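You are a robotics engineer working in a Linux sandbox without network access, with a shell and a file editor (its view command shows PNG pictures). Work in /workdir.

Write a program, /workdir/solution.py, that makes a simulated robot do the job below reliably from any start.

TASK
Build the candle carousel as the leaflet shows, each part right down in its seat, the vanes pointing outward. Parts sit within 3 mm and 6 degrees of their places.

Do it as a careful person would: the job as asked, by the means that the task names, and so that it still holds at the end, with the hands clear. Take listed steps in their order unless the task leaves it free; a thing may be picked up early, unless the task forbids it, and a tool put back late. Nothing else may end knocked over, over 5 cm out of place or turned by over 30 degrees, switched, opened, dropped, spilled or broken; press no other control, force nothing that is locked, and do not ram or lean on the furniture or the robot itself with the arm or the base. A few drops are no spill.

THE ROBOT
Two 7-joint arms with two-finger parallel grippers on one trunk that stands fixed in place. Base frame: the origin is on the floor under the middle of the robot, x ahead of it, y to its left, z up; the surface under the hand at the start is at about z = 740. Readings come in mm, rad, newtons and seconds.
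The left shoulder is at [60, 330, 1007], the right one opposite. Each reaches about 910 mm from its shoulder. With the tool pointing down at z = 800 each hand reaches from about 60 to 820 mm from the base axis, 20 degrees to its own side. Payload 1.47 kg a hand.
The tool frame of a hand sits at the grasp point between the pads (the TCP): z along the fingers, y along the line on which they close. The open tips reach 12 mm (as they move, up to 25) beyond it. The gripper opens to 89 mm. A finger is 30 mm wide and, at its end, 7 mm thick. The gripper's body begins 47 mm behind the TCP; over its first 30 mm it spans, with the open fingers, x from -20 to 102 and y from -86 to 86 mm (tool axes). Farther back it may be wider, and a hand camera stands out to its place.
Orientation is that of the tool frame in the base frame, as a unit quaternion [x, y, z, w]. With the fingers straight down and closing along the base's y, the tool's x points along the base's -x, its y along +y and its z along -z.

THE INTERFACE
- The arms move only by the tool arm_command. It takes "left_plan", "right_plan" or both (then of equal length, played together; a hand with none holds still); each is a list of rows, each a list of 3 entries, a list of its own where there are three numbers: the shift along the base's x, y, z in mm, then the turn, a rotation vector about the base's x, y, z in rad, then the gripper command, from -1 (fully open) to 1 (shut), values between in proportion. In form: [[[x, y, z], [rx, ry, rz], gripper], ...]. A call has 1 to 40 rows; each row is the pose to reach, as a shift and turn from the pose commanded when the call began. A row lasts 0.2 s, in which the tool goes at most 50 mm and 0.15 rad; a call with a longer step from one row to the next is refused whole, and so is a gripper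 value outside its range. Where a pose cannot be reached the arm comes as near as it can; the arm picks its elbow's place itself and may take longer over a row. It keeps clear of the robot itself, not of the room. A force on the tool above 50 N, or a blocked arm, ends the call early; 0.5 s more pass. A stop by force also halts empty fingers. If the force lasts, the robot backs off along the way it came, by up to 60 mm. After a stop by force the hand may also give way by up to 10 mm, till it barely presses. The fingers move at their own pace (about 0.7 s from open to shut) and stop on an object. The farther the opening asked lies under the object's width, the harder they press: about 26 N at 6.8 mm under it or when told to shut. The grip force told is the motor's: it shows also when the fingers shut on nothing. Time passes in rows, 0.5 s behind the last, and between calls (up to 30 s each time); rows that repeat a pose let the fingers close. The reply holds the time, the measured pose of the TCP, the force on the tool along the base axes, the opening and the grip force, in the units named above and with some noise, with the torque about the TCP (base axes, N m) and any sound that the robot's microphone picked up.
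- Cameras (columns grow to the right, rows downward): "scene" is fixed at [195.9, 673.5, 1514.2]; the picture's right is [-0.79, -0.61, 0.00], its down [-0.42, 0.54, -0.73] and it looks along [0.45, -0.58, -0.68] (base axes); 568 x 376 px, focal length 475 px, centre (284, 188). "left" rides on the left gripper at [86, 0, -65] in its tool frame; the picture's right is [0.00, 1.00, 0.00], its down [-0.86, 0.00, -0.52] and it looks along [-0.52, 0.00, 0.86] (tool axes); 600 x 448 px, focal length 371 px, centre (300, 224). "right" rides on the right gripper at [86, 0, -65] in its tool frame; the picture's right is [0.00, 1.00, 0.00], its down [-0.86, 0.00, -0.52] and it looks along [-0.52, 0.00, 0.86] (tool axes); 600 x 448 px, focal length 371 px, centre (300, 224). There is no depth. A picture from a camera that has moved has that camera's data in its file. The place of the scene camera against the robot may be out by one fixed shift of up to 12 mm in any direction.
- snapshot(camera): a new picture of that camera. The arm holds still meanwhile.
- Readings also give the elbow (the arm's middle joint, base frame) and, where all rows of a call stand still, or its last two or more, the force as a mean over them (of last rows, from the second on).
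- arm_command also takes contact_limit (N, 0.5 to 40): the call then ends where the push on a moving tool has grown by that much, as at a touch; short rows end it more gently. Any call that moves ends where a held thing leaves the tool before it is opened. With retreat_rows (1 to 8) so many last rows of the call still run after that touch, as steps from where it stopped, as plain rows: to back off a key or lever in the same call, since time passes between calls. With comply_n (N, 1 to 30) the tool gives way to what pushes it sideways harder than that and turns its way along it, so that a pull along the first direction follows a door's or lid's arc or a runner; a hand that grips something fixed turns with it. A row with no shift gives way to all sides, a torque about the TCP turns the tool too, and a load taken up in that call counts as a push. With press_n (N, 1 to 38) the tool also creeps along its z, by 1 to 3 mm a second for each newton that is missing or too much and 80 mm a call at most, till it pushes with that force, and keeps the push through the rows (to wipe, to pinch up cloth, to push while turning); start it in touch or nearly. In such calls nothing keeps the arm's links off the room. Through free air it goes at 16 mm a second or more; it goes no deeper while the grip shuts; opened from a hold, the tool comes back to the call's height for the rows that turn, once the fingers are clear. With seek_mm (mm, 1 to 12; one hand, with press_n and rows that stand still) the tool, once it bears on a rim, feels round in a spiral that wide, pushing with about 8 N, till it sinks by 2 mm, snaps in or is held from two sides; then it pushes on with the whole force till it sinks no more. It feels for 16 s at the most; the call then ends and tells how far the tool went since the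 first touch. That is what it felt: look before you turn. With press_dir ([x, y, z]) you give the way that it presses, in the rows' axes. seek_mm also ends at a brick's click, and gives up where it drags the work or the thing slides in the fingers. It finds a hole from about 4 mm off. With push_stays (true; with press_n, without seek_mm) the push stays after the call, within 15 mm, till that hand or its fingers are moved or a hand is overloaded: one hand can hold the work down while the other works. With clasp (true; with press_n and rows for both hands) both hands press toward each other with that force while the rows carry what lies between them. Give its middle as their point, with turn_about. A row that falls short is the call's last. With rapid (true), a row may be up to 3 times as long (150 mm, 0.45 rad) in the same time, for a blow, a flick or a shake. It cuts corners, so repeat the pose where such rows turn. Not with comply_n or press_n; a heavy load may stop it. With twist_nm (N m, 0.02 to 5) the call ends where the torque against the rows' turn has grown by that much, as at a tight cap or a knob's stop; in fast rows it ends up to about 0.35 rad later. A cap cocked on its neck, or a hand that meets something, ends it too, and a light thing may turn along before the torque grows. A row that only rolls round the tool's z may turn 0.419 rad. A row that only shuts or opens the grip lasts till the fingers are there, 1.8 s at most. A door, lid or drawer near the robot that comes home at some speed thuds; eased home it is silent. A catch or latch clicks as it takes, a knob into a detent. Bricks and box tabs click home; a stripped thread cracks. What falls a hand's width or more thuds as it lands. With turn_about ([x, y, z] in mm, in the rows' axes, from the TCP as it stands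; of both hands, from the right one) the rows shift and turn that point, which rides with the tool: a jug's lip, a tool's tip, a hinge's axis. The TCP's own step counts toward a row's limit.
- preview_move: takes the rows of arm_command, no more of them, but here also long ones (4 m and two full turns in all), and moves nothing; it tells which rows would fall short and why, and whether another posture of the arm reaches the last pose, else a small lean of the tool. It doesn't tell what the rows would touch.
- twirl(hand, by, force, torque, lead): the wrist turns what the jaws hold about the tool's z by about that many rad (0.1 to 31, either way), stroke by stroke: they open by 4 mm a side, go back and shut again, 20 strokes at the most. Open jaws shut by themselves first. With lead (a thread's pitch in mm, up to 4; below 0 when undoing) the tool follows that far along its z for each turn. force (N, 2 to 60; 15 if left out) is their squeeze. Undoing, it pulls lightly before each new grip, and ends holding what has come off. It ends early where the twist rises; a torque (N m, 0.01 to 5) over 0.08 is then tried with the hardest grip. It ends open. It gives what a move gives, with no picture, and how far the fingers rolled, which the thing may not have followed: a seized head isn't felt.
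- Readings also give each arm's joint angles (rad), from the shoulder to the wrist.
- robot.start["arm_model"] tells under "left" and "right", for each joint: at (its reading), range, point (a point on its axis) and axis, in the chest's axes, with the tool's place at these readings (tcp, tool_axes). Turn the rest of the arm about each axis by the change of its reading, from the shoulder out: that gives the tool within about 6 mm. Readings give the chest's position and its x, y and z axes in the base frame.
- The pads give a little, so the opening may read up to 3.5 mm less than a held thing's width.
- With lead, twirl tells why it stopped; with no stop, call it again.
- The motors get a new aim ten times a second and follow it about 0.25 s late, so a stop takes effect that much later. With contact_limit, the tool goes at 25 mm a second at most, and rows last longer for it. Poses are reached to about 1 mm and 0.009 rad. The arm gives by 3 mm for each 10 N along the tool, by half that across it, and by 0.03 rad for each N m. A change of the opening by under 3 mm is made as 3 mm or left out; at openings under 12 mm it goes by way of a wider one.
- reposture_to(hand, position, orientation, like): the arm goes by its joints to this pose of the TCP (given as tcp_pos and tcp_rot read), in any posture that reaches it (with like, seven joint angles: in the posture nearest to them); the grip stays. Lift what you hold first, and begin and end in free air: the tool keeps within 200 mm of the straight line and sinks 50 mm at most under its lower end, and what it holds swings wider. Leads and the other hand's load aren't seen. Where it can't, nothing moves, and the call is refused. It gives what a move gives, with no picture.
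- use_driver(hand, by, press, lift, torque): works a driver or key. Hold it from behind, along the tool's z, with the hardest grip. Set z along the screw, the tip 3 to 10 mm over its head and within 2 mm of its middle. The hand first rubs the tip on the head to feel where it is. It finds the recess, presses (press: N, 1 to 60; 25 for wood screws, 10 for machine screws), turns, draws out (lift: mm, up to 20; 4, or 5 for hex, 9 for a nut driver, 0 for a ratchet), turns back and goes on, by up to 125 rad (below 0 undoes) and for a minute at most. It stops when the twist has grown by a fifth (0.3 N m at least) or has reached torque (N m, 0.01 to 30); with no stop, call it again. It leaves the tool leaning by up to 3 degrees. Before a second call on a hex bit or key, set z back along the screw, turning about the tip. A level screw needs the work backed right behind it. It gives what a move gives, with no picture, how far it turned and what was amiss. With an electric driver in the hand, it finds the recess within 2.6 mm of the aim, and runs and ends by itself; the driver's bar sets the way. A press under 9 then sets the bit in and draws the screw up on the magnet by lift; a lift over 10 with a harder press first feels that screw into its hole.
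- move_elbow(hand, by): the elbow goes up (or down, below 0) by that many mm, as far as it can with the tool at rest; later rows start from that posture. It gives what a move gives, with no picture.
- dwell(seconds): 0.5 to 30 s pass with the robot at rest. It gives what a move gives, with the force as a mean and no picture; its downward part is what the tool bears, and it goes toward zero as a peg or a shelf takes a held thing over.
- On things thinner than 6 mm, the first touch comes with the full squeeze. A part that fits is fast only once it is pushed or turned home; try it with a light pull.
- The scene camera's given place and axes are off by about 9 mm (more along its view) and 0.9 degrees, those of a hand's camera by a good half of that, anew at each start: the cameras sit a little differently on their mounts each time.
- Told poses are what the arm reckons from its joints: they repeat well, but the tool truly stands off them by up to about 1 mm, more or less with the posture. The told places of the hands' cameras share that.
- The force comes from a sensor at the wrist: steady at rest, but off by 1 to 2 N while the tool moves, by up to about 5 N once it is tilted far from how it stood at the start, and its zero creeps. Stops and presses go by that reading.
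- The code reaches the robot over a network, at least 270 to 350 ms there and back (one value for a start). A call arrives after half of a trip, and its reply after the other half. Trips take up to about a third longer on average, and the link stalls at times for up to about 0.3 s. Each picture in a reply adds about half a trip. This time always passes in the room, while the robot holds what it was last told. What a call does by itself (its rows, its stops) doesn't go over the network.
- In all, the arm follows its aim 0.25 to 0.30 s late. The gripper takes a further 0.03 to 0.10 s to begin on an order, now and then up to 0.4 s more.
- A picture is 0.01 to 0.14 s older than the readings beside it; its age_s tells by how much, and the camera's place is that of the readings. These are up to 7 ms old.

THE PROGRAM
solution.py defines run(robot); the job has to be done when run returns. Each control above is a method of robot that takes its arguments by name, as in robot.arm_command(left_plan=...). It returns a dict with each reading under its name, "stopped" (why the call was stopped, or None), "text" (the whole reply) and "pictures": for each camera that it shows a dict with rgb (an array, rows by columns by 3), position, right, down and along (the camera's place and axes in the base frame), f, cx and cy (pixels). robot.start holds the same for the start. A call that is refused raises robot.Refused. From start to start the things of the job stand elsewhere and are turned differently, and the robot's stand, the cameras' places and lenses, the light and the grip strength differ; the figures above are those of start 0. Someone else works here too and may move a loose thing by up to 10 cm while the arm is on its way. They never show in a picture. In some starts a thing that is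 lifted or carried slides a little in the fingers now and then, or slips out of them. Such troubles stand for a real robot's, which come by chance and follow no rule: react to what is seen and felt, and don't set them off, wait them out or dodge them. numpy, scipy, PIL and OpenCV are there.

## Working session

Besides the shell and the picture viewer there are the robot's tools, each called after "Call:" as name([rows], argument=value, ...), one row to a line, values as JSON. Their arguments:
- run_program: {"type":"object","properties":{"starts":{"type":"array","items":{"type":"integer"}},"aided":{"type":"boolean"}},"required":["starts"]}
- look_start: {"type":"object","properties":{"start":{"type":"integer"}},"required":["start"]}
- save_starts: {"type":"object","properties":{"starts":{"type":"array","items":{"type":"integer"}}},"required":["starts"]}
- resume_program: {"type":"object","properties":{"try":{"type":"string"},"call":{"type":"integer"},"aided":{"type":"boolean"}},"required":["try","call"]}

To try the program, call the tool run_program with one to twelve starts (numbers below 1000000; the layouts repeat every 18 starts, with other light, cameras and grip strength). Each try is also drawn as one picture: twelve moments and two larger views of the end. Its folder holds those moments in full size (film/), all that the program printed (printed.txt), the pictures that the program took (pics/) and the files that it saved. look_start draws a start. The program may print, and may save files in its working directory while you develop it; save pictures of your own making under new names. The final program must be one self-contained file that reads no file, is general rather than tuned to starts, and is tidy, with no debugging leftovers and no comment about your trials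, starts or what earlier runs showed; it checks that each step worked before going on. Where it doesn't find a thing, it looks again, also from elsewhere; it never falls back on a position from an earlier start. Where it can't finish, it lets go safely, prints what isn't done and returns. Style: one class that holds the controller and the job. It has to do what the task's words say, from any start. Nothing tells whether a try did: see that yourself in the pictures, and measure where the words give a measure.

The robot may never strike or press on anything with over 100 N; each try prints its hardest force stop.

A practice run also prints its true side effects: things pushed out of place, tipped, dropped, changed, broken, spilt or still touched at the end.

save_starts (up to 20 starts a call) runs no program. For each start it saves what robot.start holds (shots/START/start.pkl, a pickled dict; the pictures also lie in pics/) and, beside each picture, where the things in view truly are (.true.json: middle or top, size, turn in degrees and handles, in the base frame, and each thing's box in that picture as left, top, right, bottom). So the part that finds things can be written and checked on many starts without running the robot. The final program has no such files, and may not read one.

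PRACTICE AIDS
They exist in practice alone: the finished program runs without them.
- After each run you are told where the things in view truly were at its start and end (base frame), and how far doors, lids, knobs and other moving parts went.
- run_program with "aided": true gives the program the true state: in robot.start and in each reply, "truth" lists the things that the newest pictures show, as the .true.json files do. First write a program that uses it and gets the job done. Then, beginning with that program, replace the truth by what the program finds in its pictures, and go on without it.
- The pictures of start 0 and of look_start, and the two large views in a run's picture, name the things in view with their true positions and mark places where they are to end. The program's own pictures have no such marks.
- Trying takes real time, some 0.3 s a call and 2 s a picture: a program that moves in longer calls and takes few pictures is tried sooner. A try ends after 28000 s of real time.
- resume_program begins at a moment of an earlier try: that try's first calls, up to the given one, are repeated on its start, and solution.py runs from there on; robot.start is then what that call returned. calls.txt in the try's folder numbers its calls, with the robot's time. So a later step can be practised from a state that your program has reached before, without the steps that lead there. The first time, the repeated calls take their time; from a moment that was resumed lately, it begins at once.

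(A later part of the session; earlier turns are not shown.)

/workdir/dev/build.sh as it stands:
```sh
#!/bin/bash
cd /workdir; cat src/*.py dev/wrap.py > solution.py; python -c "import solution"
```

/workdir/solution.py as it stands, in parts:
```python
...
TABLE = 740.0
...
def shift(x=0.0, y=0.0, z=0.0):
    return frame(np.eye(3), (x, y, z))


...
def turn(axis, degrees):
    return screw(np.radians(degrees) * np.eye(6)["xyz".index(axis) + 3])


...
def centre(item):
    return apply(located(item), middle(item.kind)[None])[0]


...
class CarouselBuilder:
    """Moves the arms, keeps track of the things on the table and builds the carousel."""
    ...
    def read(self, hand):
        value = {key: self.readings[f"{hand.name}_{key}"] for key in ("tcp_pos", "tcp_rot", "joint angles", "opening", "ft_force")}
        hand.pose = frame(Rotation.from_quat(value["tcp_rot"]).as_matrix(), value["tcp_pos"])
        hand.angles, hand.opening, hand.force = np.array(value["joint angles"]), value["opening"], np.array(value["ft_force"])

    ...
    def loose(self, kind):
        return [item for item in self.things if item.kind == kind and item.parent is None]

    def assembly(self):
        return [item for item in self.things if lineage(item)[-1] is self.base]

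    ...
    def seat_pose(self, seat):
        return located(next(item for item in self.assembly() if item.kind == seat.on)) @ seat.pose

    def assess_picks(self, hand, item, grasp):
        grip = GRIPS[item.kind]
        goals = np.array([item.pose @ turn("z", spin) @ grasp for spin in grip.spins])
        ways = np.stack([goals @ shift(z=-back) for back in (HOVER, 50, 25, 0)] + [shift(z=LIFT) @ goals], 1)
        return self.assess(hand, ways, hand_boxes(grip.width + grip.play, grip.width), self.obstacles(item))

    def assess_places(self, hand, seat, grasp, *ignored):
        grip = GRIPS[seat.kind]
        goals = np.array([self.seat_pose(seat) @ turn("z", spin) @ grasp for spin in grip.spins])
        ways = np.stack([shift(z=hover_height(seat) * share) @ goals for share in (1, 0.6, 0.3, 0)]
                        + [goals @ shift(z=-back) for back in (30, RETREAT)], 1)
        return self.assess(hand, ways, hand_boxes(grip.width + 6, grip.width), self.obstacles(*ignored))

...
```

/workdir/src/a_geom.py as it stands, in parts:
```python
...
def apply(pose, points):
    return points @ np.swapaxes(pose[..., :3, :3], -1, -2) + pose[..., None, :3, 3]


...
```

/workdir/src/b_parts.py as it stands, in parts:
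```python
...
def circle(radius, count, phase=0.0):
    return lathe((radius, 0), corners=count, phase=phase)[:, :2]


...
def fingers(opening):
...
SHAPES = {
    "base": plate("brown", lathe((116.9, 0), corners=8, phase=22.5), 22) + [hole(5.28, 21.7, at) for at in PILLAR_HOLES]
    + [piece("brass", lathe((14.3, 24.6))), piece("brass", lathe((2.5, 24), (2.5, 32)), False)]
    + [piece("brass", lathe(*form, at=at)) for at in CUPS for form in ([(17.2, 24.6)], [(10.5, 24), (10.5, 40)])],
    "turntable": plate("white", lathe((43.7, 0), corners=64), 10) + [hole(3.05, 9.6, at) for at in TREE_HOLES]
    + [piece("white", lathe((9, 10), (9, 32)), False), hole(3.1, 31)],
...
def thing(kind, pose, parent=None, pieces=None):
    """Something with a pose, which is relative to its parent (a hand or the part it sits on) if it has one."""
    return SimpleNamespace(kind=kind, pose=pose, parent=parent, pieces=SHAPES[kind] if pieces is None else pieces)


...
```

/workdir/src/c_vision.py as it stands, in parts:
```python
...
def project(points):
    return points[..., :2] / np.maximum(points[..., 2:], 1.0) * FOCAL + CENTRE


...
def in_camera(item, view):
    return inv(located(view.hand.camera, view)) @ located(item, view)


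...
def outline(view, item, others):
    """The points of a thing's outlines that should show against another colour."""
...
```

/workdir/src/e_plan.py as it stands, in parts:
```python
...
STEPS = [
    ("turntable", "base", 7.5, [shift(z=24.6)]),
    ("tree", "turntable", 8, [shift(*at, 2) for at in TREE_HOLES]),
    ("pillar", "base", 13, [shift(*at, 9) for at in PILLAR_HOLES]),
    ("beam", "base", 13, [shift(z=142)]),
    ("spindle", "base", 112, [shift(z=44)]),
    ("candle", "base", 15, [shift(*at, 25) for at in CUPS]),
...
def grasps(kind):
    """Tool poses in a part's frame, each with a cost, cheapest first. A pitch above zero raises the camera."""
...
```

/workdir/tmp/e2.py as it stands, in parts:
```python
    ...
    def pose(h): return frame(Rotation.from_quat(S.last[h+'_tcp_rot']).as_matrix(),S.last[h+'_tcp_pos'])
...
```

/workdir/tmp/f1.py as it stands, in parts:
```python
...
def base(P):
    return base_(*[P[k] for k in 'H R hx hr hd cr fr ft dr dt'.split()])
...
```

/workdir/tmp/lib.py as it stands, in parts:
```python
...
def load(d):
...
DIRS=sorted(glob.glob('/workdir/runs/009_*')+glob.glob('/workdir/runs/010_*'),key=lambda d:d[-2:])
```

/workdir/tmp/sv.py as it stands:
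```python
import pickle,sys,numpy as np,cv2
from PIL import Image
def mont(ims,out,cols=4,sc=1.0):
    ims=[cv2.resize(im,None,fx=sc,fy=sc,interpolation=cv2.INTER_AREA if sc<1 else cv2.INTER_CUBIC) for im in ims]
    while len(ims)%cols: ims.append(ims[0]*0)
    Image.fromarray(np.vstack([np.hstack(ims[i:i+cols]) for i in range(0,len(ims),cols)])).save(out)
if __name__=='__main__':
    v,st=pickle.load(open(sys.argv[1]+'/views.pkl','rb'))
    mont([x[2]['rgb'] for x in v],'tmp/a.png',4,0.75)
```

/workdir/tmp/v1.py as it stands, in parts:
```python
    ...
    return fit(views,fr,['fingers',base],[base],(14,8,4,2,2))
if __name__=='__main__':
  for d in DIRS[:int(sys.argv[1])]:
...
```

```bash
cd /workdir; grep -v travel runs/011_start2/log.txt | cut -c1-220 | head -130
```

```text
6/4 p0 repostured [-0.03 -0.    0.02  0.    0.01 -0.   -0.01]
20/15 p3 repostured [-0.  0.  0.  0.  0. -0. -0.]
25/18 p4 repostured [-0. -0.  0.  0.  0. -0. -0.]
66/50 p13 repostured [ 0.  0. -0. -0.  0. -0.  0.]
82/66 p18 calibration (0.80 4310) ([ 0.59  0.66 -3.36 -0.1  -0.24  0.54] [-3.33 -2.79 -0.83 -0.07  0.21  0.15])
82/80 p18 missing {} {}
82/82 p18 calibration (0.94 4329) ([ 0.55  0.72 -3.37 -0.1  -0.22  0.57] [-3.37 -2.85 -0.84 -0.08  0.24  0.11])
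82/85 p18 PLAN turntable left 0.30 pitch 0
110/107 p19 refit turntable 0.99 171 [ 0.01 -0.1   0.02  0.02 -0.05 -0.04]
115/112 p20 refit turntable 0.97 341 [ 0.07 -0.21 -0.    0.02 -0.11 -0.11]
117/114 p20 gripped turntable 16.80 [-0.5  0.2 -0.1] [ 0.6   0.35  0.59 -0.06 -0.19 -0.16]
122/125 p21 load turntable loose (0.97 153) [-0.08 -0.09 -0.16  0.26 -0.1   6.51] tight (0.96 151) [-0.17 -0.09 -0.04  0.24 -0.17  6.49]
122/125 p21 seen 0.97 0.82
126/131 p22 load turntable loose (0.97 153) [ 0.04 -0.02 -0.13 -0.04  0.04  0.16] tight (0.97 152) [-0.03 -0.01 -0.03 -0.02 -0.01  0.17]
126/131 p22 seen 0.97 0.80
128/134 p22 above (0 0) [ 0.12 -0.09  9.11  0.07 -0.31 -0.2 ]
131/138 p22 astray left [-0.01 -0.1   8.61  0.21  0.04 -0.2 ] stopped in row 10 (left hand): the force on the tool changed by as much as was asked; the commanded pose now lies on the row's line, as far along as the tool 
131/138 p22 DOWN turntable [ 0.05  0.06  0.61  0.03 -0.21 -0.2 ] force [-0.2  0.1  0. ] [479.3  16.5 802.8]
135/142 p23 SEATED turntable (1.00 177) [-0.38  0.28  1.62 -0.1  -0.06 -0.23]
135/143 p23 PLAN tree left 0.80 pitch 0
140/148 p24 refit tree 0.93 66 [ 0.25 -0.26 -0.    0.02 -0.01  0.1 ]
145/153 p25 refit tree 0.79 183 [-0.01 -0.06 -0.01  0.04  0.03 -0.66]
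147/154 p25 gripped tree 22.40 [-0.2  0.5 -0.3] [-0.11 -0.11 -0.38  0.09 -0.39  0.62]
152/162 p26 load tree loose (0.48 96) [-0.37 -0.06  0.61  0.27 -0.01 -0.01] tight (0.50 90) [-0.17 -0.03  0.01  0.2  -0.8  -0.01]
152/162 p26 seen 0.50 0.76
156/167 p27 load tree loose (0.51 98) [-0.25 -0.03  0.45  0.06  0.37 -0.  ] tight (0.50 97) [-0.05 -0.04  0.01  0.06 -0.14 -0.01]
156/167 p27 seen 0.51 0.73
158/169 p27 above (0 0) [-0.08  0.29 10.66  0.05 -0.18  0.02]
161/174 p27 astray left [ 0.39 -0.15  7.67  0.01 -0.19  0.02] stopped in row 12 (left hand): the force on the tool changed by as much as was asked; the commanded pose now lies on the row's line, as far along as the tool 
161/174 p27 DOWN tree [ 0.52 -0.02 -0.33  0.05 -0.18  0.02] force [-0.3  0.   0.4] [486.   46.3 803.6]
165/179 p28 SEATED tree (0.94 70) [ 0.04  0.4  -0.54  0.38 -0.14 -0.3 ]
165/180 p28 PLAN tree left 0.90 pitch 0
170/184 p29 refit tree 0.91 66 [-0.15  0.13  0.    0.01 -0.01 -0.19]
175/189 p30 refit tree 0.78 200 [-0.02 -0.39 -0.04  0.05 -0.01  2.71]
177/191 p30 gripped tree 22.80 [-0.2  0.3 -0.1] [-0.09 -0.68 -0.54  0.16 -0.05 -2.52]
183/200 p31 load tree loose (0.28 103) [-3.83  0.02  4.28  0.39 -1.77  0.  ] tight (0.29 103) [-0.15  0.02 -0.   -0.04 -0.78  0.  ]
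183/200 p31 seen 0.29 0.76
187/206 p32 load tree loose (0.23 103) [-0.15  0.13  0.09 -0.16 -0.35  0.  ] tight (0.23 104) [-0.03  0.08  0.   -0.06 -0.17  0.  ]
187/206 p32 seen 0.23 0.59
189/208 p32 above (0 0) [-0.19  0.41  9.77  0.17  0.23  0.26]
192/213 p32 astray left [-0.15 -0.26  7.67  0.23  0.06  0.04] stopped in row 12 (left hand): the force on the tool changed by as much as was asked; the commanded pose now lies on the row's line, as far along as the tool 
192/213 p32 DOWN tree [-0.17 -0.13 -0.33  0.21  0.12  0.04] force [ 0.1 -0.1  0.3] [450.3   7.4 803.9]
196/219 p33 SEATED tree (0.93 69) [ 0.38  0.16  0.09  0.19 -0.68  0.5 ]
196/221 p33 PLAN tree left 1.00 pitch 0
204/230 p34 refit tree 0.93 66 [ 0.04  0.15 -0.    0.01  0.01  0.07]
210/236 p35 refit tree 0.71 198 [-0.1   0.07  0.02 -0.03  0.03 -0.76]
212/238 p35 gripped tree 22.80 [-0.2  0.1  0.1] [-0.02  0.14  0.02 -0.2   0.04  0.58]
219/251 p36 load tree loose (0.45 100) [ 0.13 -0.02 -1.03  0.17 -1.27 -0.  ] tight (0.44 104) [-0.23  0.03 -0.01  0.1   0.1   0.  ]
219/251 p36 seen 0.45 0.82
223/256 p37 load tree loose (0.43 106) [ 0.24 -0.05 -0.57  0.1  -0.72  0.  ] tight (0.39 106) [ 0.11  0.01 -0.    0.03  0.17  0.  ]
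223/256 p37 seen 0.43 0.82
225/258 p37 above (0 0) [ 0.35  0.33 10.26  0.07 -0.16 -0.08]
229/265 p37 astray left [ 0.2   0.57  7.07  0.03 -0.17 -0.08] stopped in row 13 (left hand): the force on the tool changed by as much as was asked; the commanded pose now lies on the row's line, as far along as the tool 
229/265 p37 DOWN tree [ 0.17  0.66 -0.94  0.07 -0.16 -0.08] force [-0.2  0.3  0.4] [501.9  -3.9 803.6]
232/270 p38 SEATED tree (0.91 71) [-0.05  0.06  0.21  0.4   0.36 -0.13]
232/270 p38 PLAN pillar left 0.20 pitch 0
236/275 p39 refit pillar 0.95 92 [ 0.07  0.46 -0.    0.04  0.    0.78]
242/279 p40 refit pillar 0.86 285 [-0.09 -0.18 -0.02  0.02  0.05 -0.13]
243/280 p40 gripped pillar 18.00 [0.4 0.5 0.1] [-0.07 -0.33 -0.39  0.03 -0.05 -0.03]
249/289 p41 load pillar loose (0.60 145) [-6.97 -0.47 -3.03  0.3  -4.5   0.02] tight (0.63 156) [ 0.13 -0.28  0.    0.15  0.31 -0.05]
249/289 p41 seen 0.63 0.84
253/295 p42 load pillar loose (0.62 155) [-0.21 -0.02  1.21 -0.02  0.68 -0.01] tight (0.61 157) [ 0.15 -0.01  0.   -0.02  0.35 -0.05]
253/295 p42 seen 0.62 0.84
255/298 p42 above (0 0) [-0.12 -0.87 15.44 -0.1  -0.12 -0.16]
258/305 p42 astray left [ 0.31 -0.48  9.24  0.12 -0.09 -0.16] stopped in row 15 (left hand): the force on the tool changed by as much as was asked; the commanded pose now lies on the row's line, as far along as the tool 
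258/305 p42 DOWN pillar [-0.21 -0.49  1.24 -0.1  -0.12 -0.16] force [-0.1  0.6  0.2] [475.7  80.6 880.2]
262/312 p43 SEATED pillar (0.89 101) [ 0.17 -0.07  0.3  -0.12  0.05  0.46]
262/312 p43 PLAN pillar left 0.10 pitch 0
265/314 p44 refit pillar 0.86 92 [ 0.04 -0.57 -0.    0.03  0.02  1.45]
270/320 p45 refit pillar 0.70 283 [-0.03  0.72  0.01  0.03 -0.02  1.67]
272/321 p45 gripped pillar 17.60 [-0.2  0.6  0.3] [-0.78 -0.86 -0.08  0.32 -0.11 -1.66]
277/331 p46 load pillar loose (0.65 145) [-1.53 -0.88  4.2   0.5  -0.83 -0.  ] tight (0.55 153) [ 0.38 -0.74 -0.    0.39  0.32 -0.02]
277/331 p46 seen 0.65 0.89
281/337 p47 load pillar loose (0.63 145) [ 0.17  0.26  0.14 -0.16  0.19  0.  ] tight (0.63 145) [ 0.2   0.23  0.   -0.14  0.11  0.  ]
281/337 p47 seen 0.63 0.90
283/340 p47 above (0 0) [-0.84  0.1  15.04  0.21  0.15  0.17]
288/349 p47 astray left [ 0.16  0.2   4.53 -0.06  0.15  0.17] stopped in row 20 (left hand): the force on the tool changed by as much as was asked; the commanded pose now lies on the row's line, as far along as the tool 
288/349 p47 DOWN pillar [ 0.08  0.19 -3.46  0.15  0.05  0.17] force [0.  0.6 0. ] [483.1 -49.5 879.9]
291/356 p48 SEATED pillar (0.80 98) [ 0.12  0.43  1.13  0.2  -0.14  0.63]
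291/356 p48 PLAN beam left 0.30 pitch 0
295/359 p49 refit beam 0.99 298 [ 0.17  0.39 -0.04 -0.1   0.03 -0.1 ]
300/363 p50 refit beam 0.96 606 [-0.01  0.14 -0.03  0.04  0.   -0.  ]
302/365 p50 gripped beam 24.00 [-0.4  0.2  0.3] [-0.44 -0.16  0.05 -0.23  0.15  0.09]
306/374 p51 load beam loose (0.76 237) [-0.4  -0.05  0.32 -0.03 -0.87 -0.32] tight (0.77 237) [-0.2  -0.08  0.02 -0.02 -0.71 -0.34]
306/375 p51 seen 0.77 0.89
311/382 p52 load beam loose (0.93 238) [-0.11  0.09  0.26 -0.09 -0.1  -0.04] tight (0.92 238) [ 0.05  0.07  0.02 -0.04  0.01 -0.06]
311/382 p52 seen 0.93 0.84
313/384 p52 above (0 0) [-0.07  0.1  14.73  0.07  0.08 -0.2 ]
317/392 p52 astray left [ 0.87 -0.06  8.13 -0.09  0.06 -0.2 ] stopped in row 16 (left hand): the force on the tool changed by as much as was asked; the commanded pose now lies on the row's line, as far along as the tool 
317/392 p52 DOWN beam [-0.14 -0.82  0.13  0.07  0.08 -0.2 ] force [-0.7  0.9  0.8] [479.4  15.9 909. ]
320/398 p53 SEATED beam (0.80 312) [-0.53 -0.02  0.01  0.52 -0.16 -0.14]
320/398 p53 PLAN spindle left 0.20 pitch 0
325/403 p54 refit spindle 0.71 79 [-1.4   1.76 -0.    0.59  0.54 -0.58]
331/409 p55 refit spindle 0.76 250 [-1.25  1.39 -0.    0.63  0.52  1.31]
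333/411 p55 gripped spindle 16.00 [0.  0.6 0.4] [-1.58  0.28 -0.22 -0.02 -0.96 -1.06]
338/419 p56 load spindle loose (0.71 155) [-2.41  0.38 -0.08 -0.18 -0.84 -0.  ] tight (0.72 160) [-0.01  0.38 -0.01 -0.17  0.24 -0.01]
338/419 p56 seen 0.72 0.79
342/424 p57 load spindle loose (0.79 155) [-4.59 -0.12  0.47  0.08 -1.79 -0.  ] tight (0.74 159) [-0.08 -0.04 -0.    0.04 -0.02 -0.  ]
342/425 p57 seen 0.79 0.83
344/428 p57 above (0 0) [  1.01  -0.89 113.22  -0.31  -0.17  -0.13]
354/449 p57 astray left [ 0.28  0.11 20.31 -0.21  0.13 -0.13] stopped in row 9 (left hand): the force on the tool changed by as much as was asked; the commanded pose now lies on the row's line, as far along as the tool g
354/449 p57 DOWN spindle [-0.4   0.13 12.32  0.14  0.2  -0.13] force [0.2 0.5 0.5] [478.7  16.4 944.6]
367/484 p57 above (0 0) [ -0.07  -0.33 114.11  -0.07  -0.07   0.19]
379/518 p57 DOWN spindle [ 0.11  0.34 -7.79 -0.07 -0.07  0.19] force [-0.3  0.2  0. ] [477.9  16.2 924.5]
383/527 p58 SEATED spindle (0.32 53) [-0.06 -0.42  0.68 -0.38  0.25 -0.04]
383/530 p58 PLAN candle right 1.40 pitch 8
393/539 p59 refit candle 1.00 48 [ 0.41 -0.41  0.    0.01 -0.01  0.44]
398/544 p60 refit candle 0.88 146 [-0.59  0.21  0.    0.01  0.    1.05]
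400/545 p60 gripped candle 13.60 [ 0.1 -0.2 -0.8] [ 0.2  -0.06 -0.56 -0.12 -0.13 -1.08]
408/558 p61 load candle loose (0.72 83) [ 0.93 -0.56 -3.07  0.3   1.33 -0.  ] tight (0.68 82) [-1.38 -0.48  0.02  0.36 -0.84 -0.03]
408/558 p61 seen 0.72 0.81
413/567 p62 load candle loose (0.67 82) [ 2.53  0.27 -2.96 -0.33  1.23 -0.01] tight (0.71 82) [ 0.23  0.22 -0.   -0.23  0.1  -0.02]
413/568 p62 seen 0.71 0.79
415/575 p62 above (0 0) [ 0.04  0.08 18.92  0.14  0.03 -0.04]
417/580 p62 astray right [ 0.01 -0.05 26.83  0.07  0.16 -0.03] stopped in row 3 (right hand): the force on the tool changed by as much as was asked; the commanded pose now lies on the row's line, as far along as the tool
417/580 p62 DOWN candle [ 0.07  0.2  18.82  0.15 -0.08 -0.03] force [-0.6 -0.6  0. ] [415.   72.8 844.8]
418/584 p62 above (0 0) [ 0.04  0.18 18.82  0.14  0.03 -0.04]
420/589 p62 astray right [-0.19 -0.05 26.63  0.07  0.16 -0.03] stopped in row 4 (right hand): the force on the tool changed by as much as was asked; the commanded pose now lies on the row's line, as far along as the tool
420/589 p62 DOWN candle [ 0.08  0.4  18.62  0.15 -0.08 -0.03] force [-0.4 -0.5 -0.6] [414.8  72.8 844.6]
421/593 p62 above (0.90 0.00) [ 0.35  0.44 18.63 -0.23  0.26  0.41]
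422/598 p62 astray right [-0.64  0.15 26.53 -0.37 -0.27  0.51] stopped in row 4 (right hand): the force on the tool changed by as much as was asked; the commanded pose now lies on the row's line, as far along as the tool
422/598 p62 DOWN candle [ 0.72  0.4  18.53 -0.25  0.38  0.51] force [-0.1 -0.3 -0.6] [414.3  73.9 844.5]
424/601 p62 above (0.45 0.78) [ 0.41  0.18 18.43 -0.15 -0.49 -0.35]
425/605 p62 astray right [ 0.31 -0.85 26.02  0.5  -0.12 -0.35] stopped in row 3 (right hand): the force on the tool changed by as much as was asked; the commanded pose now lies on the row's line, as far along as the tool
425/605 p62 DOWN candle [ 0.12  0.39 18.03 -0.15 -0.49 -0.35] force [-0.2 -0.5 -0.9] [414.5  72.4 844. ]
426/608 p62 above (-0.45 0.78) [ 0.06  0.73 17.63  0.02  0.15  0.17]
428/614 p62 astray right [-0.64 -0.05 24.03 -0.26 -0.01  0.16] stopped in row 4 (right hand): the force on the tool changed by as much as was asked; the commanded pose now lies on the row's line, as far along as the tool
428/614 p62 DOWN candle [-0.72  1.46 16.03  0.    0.26  0.16] force [-0.6 -0.3 -0.6] [413.6  72.3 842. ]
429/618 p62 above (-0.90 0.00) [-0.01  0.69 17.32  0.14  0.01 -0.27]
430/623 p62 astray right [ 0.05  0.35 25.53  0.07  0.27 -0.26] stopped in row 4 (right hand): the force on the tool changed by as much as was asked; the commanded pose now lies on the row's line, as far along as the tool
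```

View /workdir/runs/011_start2/film.png

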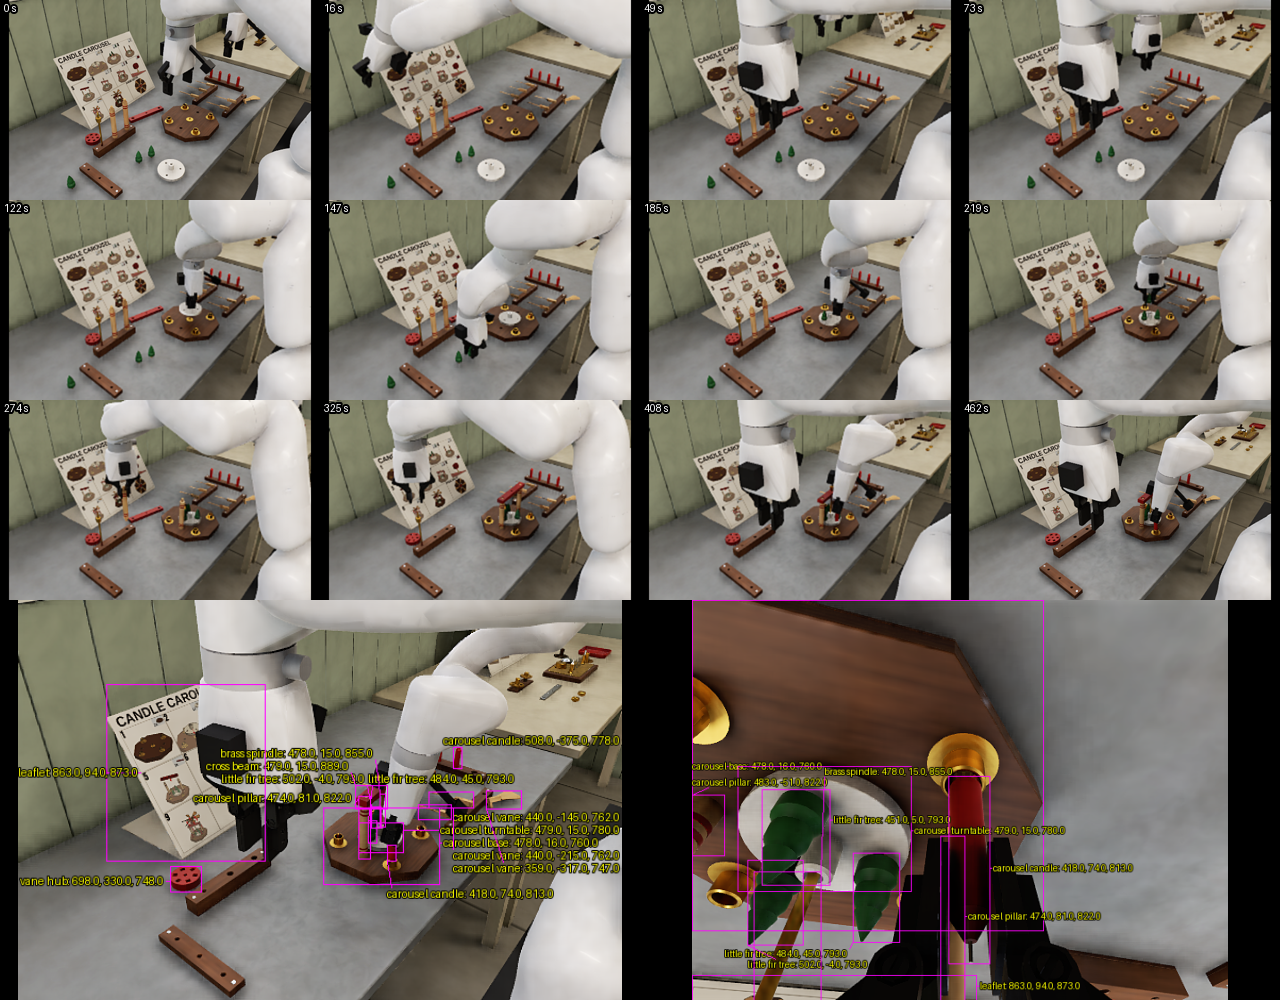

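```bash
cd /workdir; grep -v travel runs/011_start2/log.txt | cut -c1-160 | grep -E "DOWN candle" | tail -14; cat > tmp/ov.py <<'EOF'
"""python ov.py RUN n1 n2 ... [crop x0,y0,x1,y1] : overlays the world model (as it was at the NEXT picture) on pictures"""
from lib import *
import os
def world(d,n):
    return pickle.load(open('%s/v%03d.pkl'%(d,n),'rb'))
def mkview(D):
    H=thing('hand',D['tool'],None,[]); H.name=D['hand']; H.camera=thing('camera',D['camera'],H,[])
    v=SimpleNamespace(hand=H,tool=D['tool'],image=D['image'].astype(np.float32),layers={},fingers=thing('fingers',np.eye(4),H,fingers(D['opening'])))
    return v
def draw(v,things,S=2,crop=None,lines=True):
    im=cv2.resize(np.clip((v.image/255)**0.75*255,0,255).astype(np.uint8),None,fx=S,fy=S,interpolation=cv2.INTER_CUBIC)
    for t in (things+[v.fingers]) if lines else []:
        tr=outline(v,t,things)
        for p in project(apply(in_camera(t,v),tr.points)):
            cv2.circle(im,tuple(int(round(x)) for x in (p+0.5)*S-0.5),1 if S>2 else 0,(0,255,255),-1)
    if crop: im=im[crop[1]*S:crop[3]*S,crop[0]*S:crop[2]*S]
    return im
if __name__=='__main__':
    d=glob.glob('/workdir/runs/'+sys.argv[1]+'*')[0]; crop=None; ims=[]; S=1; lines=True; ns=[]
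    for a in sys.argv[2:]:
        if ',' in a: crop=list(map(int,a.split(',')))
        elif a[0]=='x': S=int(a[1:])
        elif a=='raw': lines=False
        else: ns.append(int(a))
    for n in ns:
        D=world(d,n); v=mkview(D)
        im=draw(v,[thing(k,p) for k,p,h in D['things']],S,crop,lines).copy(); cv2.putText(im,str(n),(3,15),0,0.5,(255,255,0),1); ims.append(im)
    c=min(len(ims),max(1,1500//ims[0].shape[1]))
    while len(ims)%c: ims.append(ims[0]*0)
    Image.fromarray(np.vstack([np.hstack(ims[i:i+c]) for i in range(0,len(ims),c)])).save('/workdir/tmp/a.png')
EOF
cd tmp; python ov.py 011_start2 59 60 62 200,150,400,448 x2
```

```text
425/605 p62 DOWN candle [ 0.12  0.39 18.03 -0.15 -0.49 -0.35] force [-0.2 -0.5 -0.9] [414.5  72.4 844. ]
428/614 p62 DOWN candle [-0.72  1.46 16.03  0.    0.26  0.16] force [-0.6 -0.3 -0.6] [413.6  72.3 842. ]
430/623 p62 DOWN candle [-0.43  0.25 17.52  0.27 -0.09 -0.26] force [-1.2  0.2 -0.2] [415.1  72.3 843.5]
433/631 p62 DOWN candle [-0.08 -0.14 17.03  0.03  0.05  0.3 ] force [-2.7  0.1 -0.4] [415.2  72.8 843. ]
436/639 p62 DOWN candle [ 0.07 -1.28 17.33  0.27 -0.08 -0.14] force [-2.4 -1.1  0.5] [416.6  72.9 843.3]
438/647 p62 DOWN candle [ 0.43 -1.2  17.43 -0.25  0.54 -0.32] force [-0.2 -0.4 -0.6] [415.9  73.9 843.4]
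442/656 p62 DOWN candle [ 1.34  0.19 17.93 -0.44 -0.02  0.08] force [ 0.8 -1.9  0.5] [414.3  74.1 843.9]
444/663 p62 DOWN candle [ 1.32  0.52 18.23 -0.15 -0.47 -0.12] force [ 2.3 -1.7 -0.2] [414.3  73.6 844.2]
447/671 p62 DOWN candle [ 0.77  3.59 19.22  0.16 -0.27  0.57] force [0.  0.2 0.3] [411.6  73.1 845.2]
450/681 p62 DOWN candle [-1.2   0.21 16.33  0.18 -0.31 -0.01] force [ 0.3  1.9 -1.5] [415.1  71.3 842.3]
453/691 p62 DOWN candle [-2.11  0.74 15.63 -0.1   0.12 -0.05] force [ 0.4  1.9 -1.7] [414.3  70.8 841.6]
456/700 p62 DOWN candle [-2.02 -1.2  18.53  0.35  0.28 -0.06] force [-0.5 -0.2  0.1] [416.7  71.2 844.5]
459/708 p62 DOWN candle [-0.66 -1.61 17.63 -0.03  0.6   0.14] force [-2.2 -1.2  0.5] [416.6  72.9 843.6]
461/715 p62 DOWN candle [ 0.66 -2.49 18.13 -0.07 -0.03 -0.51] force [-0.2 -1.8  0.4] [417.4  73.6 844.1]
```

View /workdir/tmp/a.png

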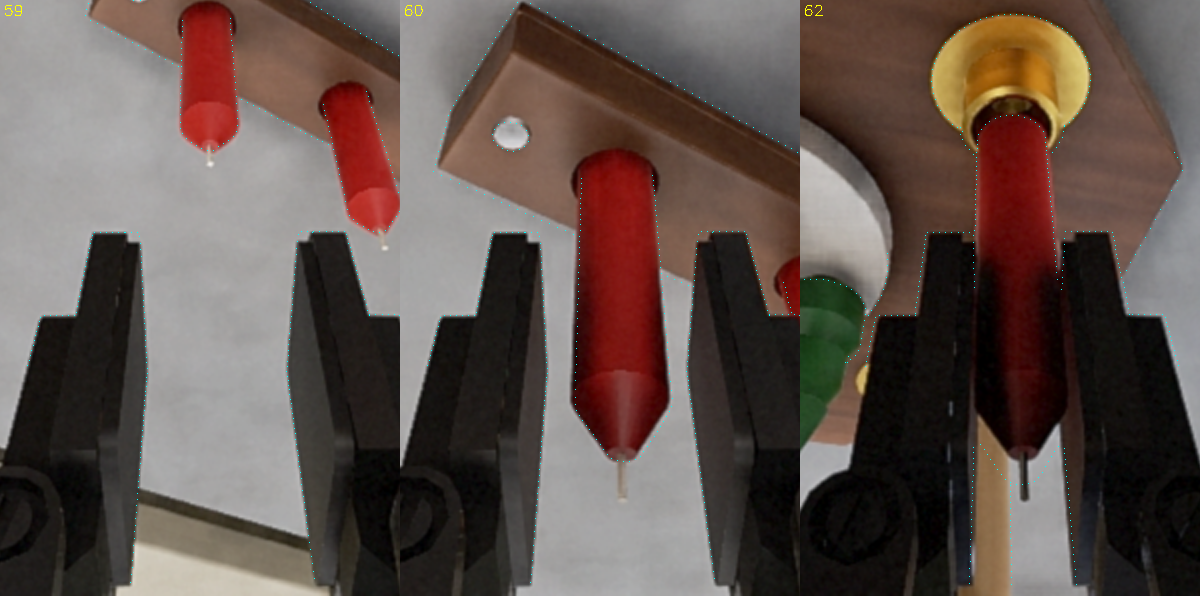

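```bash
cd /workdir; python - <<'EOF'
import json,glob,pickle
seen={}
for s in (0,2,9):
  for f in glob.glob(f'shots/{s}/pics/*.true.json'):
    for t in json.load(open(f))['things']:
        seen.setdefault(t['name'],{k:v for k,v in t.items() if k!='box'})
for k,v in seen.items(): print(v)
D=pickle.load(open('runs/011_start2/v062.pkl','rb'))
for t in D['truth']: print(t['name'],t['centre'],t['size'],t.get('foot_top_z'))
EOF
cd tmp; python ov.py 011_start2 61 62 240,110,370,260 x5 raw
```

```text
{'name': 'carousel base', 'centre': [667.0, -84.0, 760.0], 'size': [216.0, 216.0, 40.0], 'yaw': 82.0, 'tilt': 0, 'foot_top_z': [740.0, 780.0]}
{'name': 'carousel turntable', 'centre': [580.0, 193.0, 756.0], 'size': [87.0, 87.0, 32.0], 'yaw': -100.0, 'tilt': 0, 'foot_top_z': [740.0, 772.0]}
{'name': 'little fir tree', 'centre': [383.0, 59.0, 768.0], 'size': [23.0, 23.0, 56.0], 'yaw': -62.0, 'tilt': 0, 'foot_top_z': [740.0, 796.0]}
{'name': 'carousel pillar', 'centre': [673.0, 185.0, 830.0], 'size': [18.0, 18.0, 146.0], 'yaw': -90.0, 'tilt': 0, 'foot_top_z': [757.0, 903.0]}
{'name': 'cross beam', 'centre': [675.0, 443.0, 747.0], 'size': [164.0, 24.0, 14.0], 'yaw': -141.0, 'tilt': 0, 'foot_top_z': [740.0, 754.0]}
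{'name': 'brass spindle', 'centre': [674.0, 243.0, 826.0], 'size': [16.0, 16.0, 164.0], 'yaw': -90.0, 'tilt': 1, 'foot_top_z': [744.0, 908.0]}
{'name': 'carousel candle', 'centre': [508.0, -475.0, 778.0], 'size': [14.0, 14.0, 68.0], 'yaw': -90.0, 'tilt': 0, 'foot_top_z': [744.0, 812.0]}
{'name': 'vane hub', 'centre': [807.0, 260.0, 748.0], 'size': [54.0, 54.0, 16.0], 'yaw': -130.0, 'tilt': 0, 'foot_top_z': [740.0, 756.0]}
{'name': 'carousel vane', 'centre': [431.0, -83.0, 747.0], 'size': [103.0, 38.0, 30.0], 'yaw': -163.0, 'tilt': 39, 'foot_top_z': [717.0, 777.0]}
carousel base [479.0, 16.0, 760.0] [216.0, 216.0, 40.0] [740.0, 780.0]
carousel turntable [479.0, 16.0, 780.0] [87.0, 87.0, 32.0] [764.0, 796.0]
little fir tree [484.0, 45.0, 793.0] [23.0, 23.0, 56.0] [765.0, 821.0]
little fir tree [451.0, 6.0, 793.0] [23.0, 23.0, 56.0] [765.0, 821.0]
little fir tree [502.0, -4.0, 793.0] [23.0, 23.0, 56.0] [765.0, 821.0]
carousel pillar [475.0, 82.0, 822.0] [18.0, 18.0, 146.0] [749.0, 895.0]
carousel pillar [483.0, -50.0, 822.0] [18.0, 18.0, 146.0] [749.0, 895.0]
cross beam [479.0, 16.0, 889.0] [164.0, 24.0, 14.0] [882.0, 896.0]
brass spindle [479.0, 16.0, 855.0] [16.0, 16.0, 164.0] [773.0, 937.0]
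carousel candle [416.0, 73.0, 813.0] [14.0, 14.0, 68.0] [779.0, 848.0]
carousel candle [508.0, -375.0, 778.0] [14.0, 14.0, 68.0] [744.0, 812.0]
carousel candle [558.0, -375.0, 778.0] [14.0, 14.0, 68.0] [744.0, 812.0]
carousel candle [608.0, -375.0, 778.0] [14.0, 14.0, 68.0] [744.0, 812.0]
vane hub [698.0, 330.0, 748.0] [54.0, 54.0, 16.0] [740.0, 756.0]
carousel vane [440.0, -145.0, 762.0] [103.0, 38.0, 30.0] [744.0, 781.0]
carousel vane [440.0, -215.0, 762.0] [103.0, 38.0, 30.0] [744.0, 781.0]
```

View /workdir/tmp/a.png

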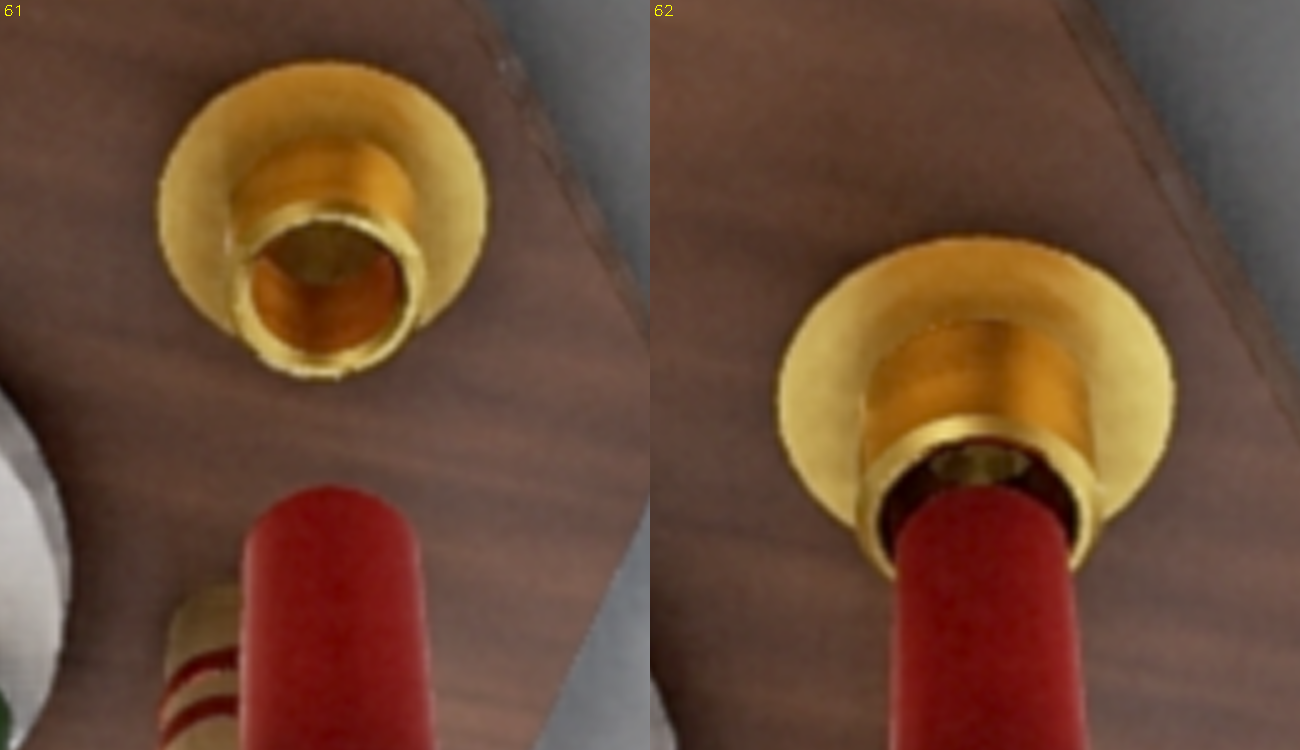

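```bash
cd /workdir
python - <<'EOF'
import re
p='src/e_plan.py'; s=open(p).read()
s=s.replace('("turntable", "base", 7.5, [shift(z=24.6)])','("turntable", "base", 8, [shift(z=24.2)])')
s=s.replace('("tree", "turntable", 8, [shift(*at, 2)','("tree", "turntable", 9, [shift(*at, 1)')
s=s.replace('("spindle", "base", 112, [shift(z=44)])','("spindle", "base", 123, [shift(z=33)])')
open(p,'w').write(s)
EOF
cat > tmp/p2.py <<'EOF'
from lib import *
def world(d):
    V,st=pickle.load(open(d+'/views.pkl','rb')); F,M=pickle.load(open('w%s.pkl'%d[-2:],'rb'))
    J=CarouselBuilder(SimpleNamespace(start=st)); J.things=[thing(k,p) for k,p in F]; J.base=J.things[0]; J.floor=TABLE
    for t in J.things:
        if t.kind in('base','turntable','tree','beam','hub'): t.pose=shift(*t.pose[:2,3],740)@turn('z',np.degrees(np.arctan2(t.pose[1,0],t.pose[0,0])))
    if not any(t.kind=='leaflet' for t in J.things): J.things.append(thing('leaflet',shift(860,-20,740)))
    return J
def build(J,upto):
    for seat in J.seats:
        if seat.kind==upto: break
        if not J.loose(seat.kind): continue
        item=J.loose(seat.kind)[0]; item.parent=[t for t in J.assembly() if t.kind==seat.on][0]; item.pose=seat.pose; seat.part=item
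def pitch(g): return np.degrees(np.arccos(np.clip(-g[2,2],-1,1)))*np.sign(g[2,0])
if __name__=='__main__':
  for d in [DIRS[int(a)] for a in sys.argv[2:]]:
    J=world(d); kind=sys.argv[1]; build(J,kind)
    print(int(d[-2:])%18,J.base.pose[:2,3].round())
    print('grasps',[(round(pitch(g)),int(g[1,1]<0),round(g[0,3])) for c,g in grasps(kind)])
    for item in J.loose(kind):
        for h in J.hands[1:]: print('pick',centre(item).round(),h.name,*['%.0f'%J.assess_picks(h,item,g)[0].min() for c,g in grasps(kind)])
    for seat in J.seats:
        if seat.kind==kind:
            for h in J.hands: print('seat',J.seat_pose(seat)[:3,3].round(),J.seat_pose(seat)[:2,0].round(1),h.name,*['%.0f'%J.assess_places(h,seat,g)[0].min() for c,g in grasps(kind)])
EOF
cd tmp; python p2.py candle 0; python p2.py vane 2
```

```text
0 [667. -84.]
grasps [(0, 0, 0), (8, 0, 1), (-8, 0, -1), (16, 0, 2), (-16, 0, -2), (25, 0, 3), (-25, 0, -3), (35, 0, 7), (45, 0, 11), (55, 0, 15)]
pick [ 608. -474.  777.] right 0 0 0 0 0 0 0 0 0 1
pick [ 658. -474.  777.] right 0 0 0 0 0 0 0 0 0 1
pick [ 509. -475.  777.] right 0 0 0 0 0 0 0 0 0 0
pick [ 558. -474.  777.] right 0 0 0 0 0 0 0 0 0 1
seat [616. -16. 765.] [0.1 1. ] left 2 inf 0 2 0 0 0 1 1 1
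seat [616. -16. 765.] [0.1 1. ] right 2 inf 0 2 0 0 0 0 1 1
seat [ 599. -135.  765.] [0.1 1. ] left inf inf 0 2 0 0 0 1 1 1
seat [ 599. -135.  765.] [0.1 1. ] right 2 inf 0 2 0 0 0 1 1 1
seat [ 718. -152.  765.] [0.1 1. ] left inf inf inf inf inf inf inf inf inf inf
seat [ 718. -152.  765.] [0.1 1. ] right 2 inf 6 inf inf inf inf inf 1 1
seat [735. -33. 765.] [0.1 1. ] left inf inf inf inf inf inf inf inf inf inf
seat [735. -33. 765.] [0.1 1. ] right inf inf inf inf inf inf inf inf inf 4
2 [479.  16.]
grasps [(0, 0, 16), (8, 0, 20), (0, 0, 12), (-8, 0, 13), (8, 0, 15), (0, 0, 16), (-16, 0, 10), (-8, 0, 9), (16, 0, 19), (8, 0, 20), (-25, 0, 6), (-16, 0, 5), (-8, 0, 13), (0, 1, 17), (25, 0, 23), (-25, 0, 1), (-16, 0, 10), (8, 1, 13), (0, 1, 12), (-8, 1, 20), (35, 0, 26), (16, 1, 10), (-25, 0, 6), (8, 1, 9), (0, 1, 17), (-8, 1, 15), (45, 0, 30), (25, 1, 6), (16, 1, 5), (8, 1, 13), (-16, 1, 19), (-8, 1, 20), (25, 1, 1), (35, 1, 2), (16, 1, 10), (-25, 1, 23), (25, 1, 6), (35, 1, -2), (45, 1, -1), (35, 1, 2), (45, 1, -6), (55, 1, -4), (45, 1, -1), (55, 1, -8), (55, 1, -4)]
pick [ 359. -317.  746.] right inf inf inf inf inf inf inf inf inf inf inf inf inf inf inf inf inf inf inf inf inf inf inf inf inf inf inf inf inf inf inf inf inf inf inf inf inf inf inf inf inf inf inf inf inf
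pick [ 590. -285.  762.] right 5 3 5 4 3 4 5 4 3 3 5 5 4 2 3 5 4 2 2 0 inf 2 4 1 1 1 inf 4 2 1 0 0 4 inf 1 0 3 inf 3 inf 3 inf 2 inf inf
pick [ 590. -215.  763.] right 4 2 4 3 3 3 3 3 2 2 3 2 2 2 2 3 2 1 2 0 inf 2 3 1 1 1 inf 3 1 1 0 0 3 inf 1 0 3 inf inf inf inf 5 inf 5 4
pick [ 440. -215.  763.] right 4 4 4 3 inf 3 3 3 3 inf 6 3 2 3 2 inf 2 2 3 1 2 3 5 2 2 1 2 6 3 1 0 0 inf inf 2 1 5 inf 6 inf inf inf 5 inf inf
pick [ 590. -145.  763.] right 4 2 4 3 2 3 2 2 2 2 3 2 2 2 3 3 1 2 2 1 inf 2 2 1 1 1 inf 3 1 1 0 0 3 5 1 1 2 5 4 5 4 4 3 4 3
pick [ 440. -145.  763.] right 3 2 3 2 2 2 3 2 2 2 4 2 1 3 2 3 2 2 3 1 2 3 3 2 2 1 2 4 2 1 0 0 3 6 2 1 3 6 inf 5 inf 7 inf 7 6
seat [478.  35. 930.] [-0.1  1. ] left 3 1 3 3 1 2 3 3 0 0 3 3 2 3 0 3 2 3 3 1 0 3 2 3 2 1 0 3 3 2 0 0 3 3 2 0 2 3 inf 2 inf inf inf inf inf
seat [478.  35. 930.] [-0.1  1. ] right 3 1 3 3 1 2 3 3 0 0 3 3 2 3 3 3 2 3 3 1 inf 3 2 3 2 1 inf 3 3 2 0 0 3 3 2 3 2 3 3 2 3 3 2 3 2
seat [480.  -2. 930.] [ 0.1 -1. ] left 3 1 3 3 1 2 3 3 0 0 3 3 2 3 2 3 2 3 3 1 inf 3 2 3 2 1 inf 3 3 2 0 0 3 3 2 2 2 3 3 2 3 3 2 3 2
seat [480.  -2. 930.] [ 0.1 -1. ] right 3 1 3 3 1 2 3 3 0 0 3 3 2 3 0 3 2 3 3 1 0 3 2 3 2 1 0 3 3 2 0 0 3 4 2 0 2 4 inf 3 inf inf inf inf inf
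seat [462.  24. 930.] [-0.9  0.4] left 3 1 3 3 1 2 3 3 0 0 3 3 2 6 0 3 2 6 6 4 1 5 2 6 5 5 3 5 5 4 2 3 6 inf 4 1 4 inf inf inf inf inf inf inf inf
seat [462.  24. 930.] [-0.9  0.4] right 3 1 3 3 1 2 3 3 0 0 3 3 2 3 0 3 2 3 3 1 0 3 2 3 2 1 0 3 3 2 0 0 3 3 2 0 2 3 3 2 3 5 2 6 4
seat [495.   8. 930.] [ 0.9 -0.4] left 5 3 5 6 3 4 inf 6 4 3 5 inf 5 3 inf 5 inf 3 3 1 inf 3 3 3 2 1 inf 3 3 2 2 0 3 4 2 inf 2 4 6 3 6 5 5 5 4
seat [495.   8. 930.] [ 0.9 -0.4] right 3 1 3 3 1 2 3 3 0 0 3 3 2 3 0 3 2 3 3 1 3 3 2 3 2 1 inf 3 3 2 0 0 3 3 2 0 2 3 3 2 3 3 2 3 2
seat [463.   6. 930.] [-0.8 -0.6] left 3 1 3 3 1 2 3 3 0 0 3 3 2 3 0 3 2 3 3 1 0 3 2 3 2 1 0 3 3 2 0 0 3 3 2 0 2 3 3 2 3 3 2 3 2
seat [463.   6. 930.] [-0.8 -0.6] right 3 1 3 3 1 2 3 3 0 0 6 3 2 6 0 inf 2 6 6 5 1 6 5 6 5 5 3 8 6 5 3 5 inf inf 4 2 7 inf inf inf inf inf inf inf inf
seat [494.  26. 930.] [0.8 0.6] left 3 1 3 3 1 2 3 3 0 0 3 3 2 3 0 3 2 3 3 1 0 3 2 3 2 1 2 3 3 2 0 0 3 3 2 0 2 3 3 2 3 3 2 3 2
seat [494.  26. 930.] [0.8 0.6] right 6 3 6 6 4 5 7 6 inf 3 inf 7 5 3 inf inf 5 3 3 1 inf 3 inf 3 2 1 inf 3 3 2 inf 0 3 4 2 inf 2 4 6 3 6 inf 5 inf inf
```

```bash
cd /workdir/tmp; cat > t3.py <<'EOF'
from p2 import *
pts=np.vstack([p.points for p in SHAPES['vane']])
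# centre of mass
m=0;c=0
for p in SHAPES['vane']:
    h=ConvexHull(p.points); g=p.points[h.vertices].mean(0); v=0; cc=0
    for s in h.simplices:
        vv=abs(np.linalg.det(p.points[s]-g))/6; v+=vv; cc=cc+vv*(p.points[s].sum(0)+g)/4
    m+=v; c=c+cc
c/=m; print('com',c,m)
H=ConvexHull(pts)
for s,e in zip(H.simplices,H.equations):
    n=e[:3]; q=c-(c@n+e[3])*n
    w=np.linalg.lstsq(np.vstack([pts[s].T,np.ones(3)]),np.r_[q,1],rcond=None)[0]
    if w.min()>-0.08:
        up=-n; print('pitch %.1f roll %.1f height %.1f comh %.1f'%(np.degrees(-np.arcsin(up[0])),np.degrees(np.arctan2(up[1],up[2])),-e[3],-(c@n+e[3])),w)
for d in DIRS:
    F,M=pickle.load(open('w%s.pkl'%d[-2:],'rb'))
    print([ (Rotation.from_matrix(p[:3,:3]).as_euler('ZYX',degrees=True)[1:].round(0).tolist(),round(p[2,3]-740,1),round(apply(p,pts)[:,2].min()-740,1)) for k,p in F if k=='vane' and p[2,3]<756])
EOF
python t3.py | sed 's/np.float64//g'
```

```text
com [37.25  0.    4.97] 9219.04
pitch -8.3 roll 90.0 height 5.7 comh 11.0 [ 0.44  0.58 -0.02]
pitch 0.0 roll 131.2 height 11.3 comh 8.1 [0.84 0.08 0.08]
pitch 7.7 roll -38.9 height 11.7 comh 10.5 [0.62 0.34 0.03]
pitch 9.5 roll -30.0 height 12.3 comh 10.4 [0.62 0.32 0.06]
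pitch 0.0 roll 166.6 height 12.3 comh 7.5 [0.14 0.69 0.16]
pitch 0.0 roll -60.8 height 8.8 comh 11.2 [0.2  0.38 0.42]
pitch -6.9 roll -81.9 height 5.5 comh 10.7 [0.27 0.29 0.44]
pitch 5.1 roll 144.1 height 15.5 comh 8.1 [ 0.06  0.98 -0.05]
pitch 6.2 roll 150.0 height 16.3 comh 8.0 [-0.03  0.06  0.98]
pitch -90.0 roll 180.0 height 4.9 comh 42.2 [ 0.57 -0.07  0.5 ]
pitch -90.0 roll 180.0 height 4.9 comh 42.2 [0.5  0.43 0.07]
pitch -83.2 roll 0.0 height 4.9 comh 42.4 [0.01 0.49 0.5 ]
pitch 90.0 roll -180.0 height 97.8 comh 60.5 [0.23 0.49 0.29]
[([7.0, -37.0], (10.7), (-1.1))]
[([9.0, -32.0], (12.3), (0.1))]
[([9.0, -30.0], (11.2), (-1.1))]
[([7.0, -35.0], (11.5), (-0.4)), ([9.0, -28.0], (12.6), (0.1)), ([7.0, -37.0], (11.4), (-0.4))]
[([8.0, -37.0], (12.2), (0.4)), ([7.0, -34.0], (11.8), (-0.2))]
[([9.0, -29.0], (12.2), (-0.1))]
[([9.0, -32.0], (11.6), (-0.8))]
[([6.0, -36.0], (9.7), (-2.1))]
[([7.0, -35.0], (11.4), (-0.5))]
[([7.0, -39.0], (11.9), (0.2))]
[([7.0, -41.0], (11.8), (0.3)), ([8.0, -38.0], (11.9), (0.1)), ([9.0, -31.0], (12.4), (0.1)), ([9.0, -28.0], (11.9), (-0.5))]
[([8.0, -37.0], (12.3), (0.3)), ([8.0, -31.0], (11.6), (-0.6))]
[([7.0, -35.0], (11.8), (-0.1))]
[([8.0, -39.0], (12.0), (0.3)), ([7.0, -40.0], (11.4), (-0.1))]
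[([9.0, -32.0], (11.2), (-0.9)), ([9.0, -29.0], (11.3), (-1.0)), ([8.0, -41.0], (12.2), (-0.0))]
```

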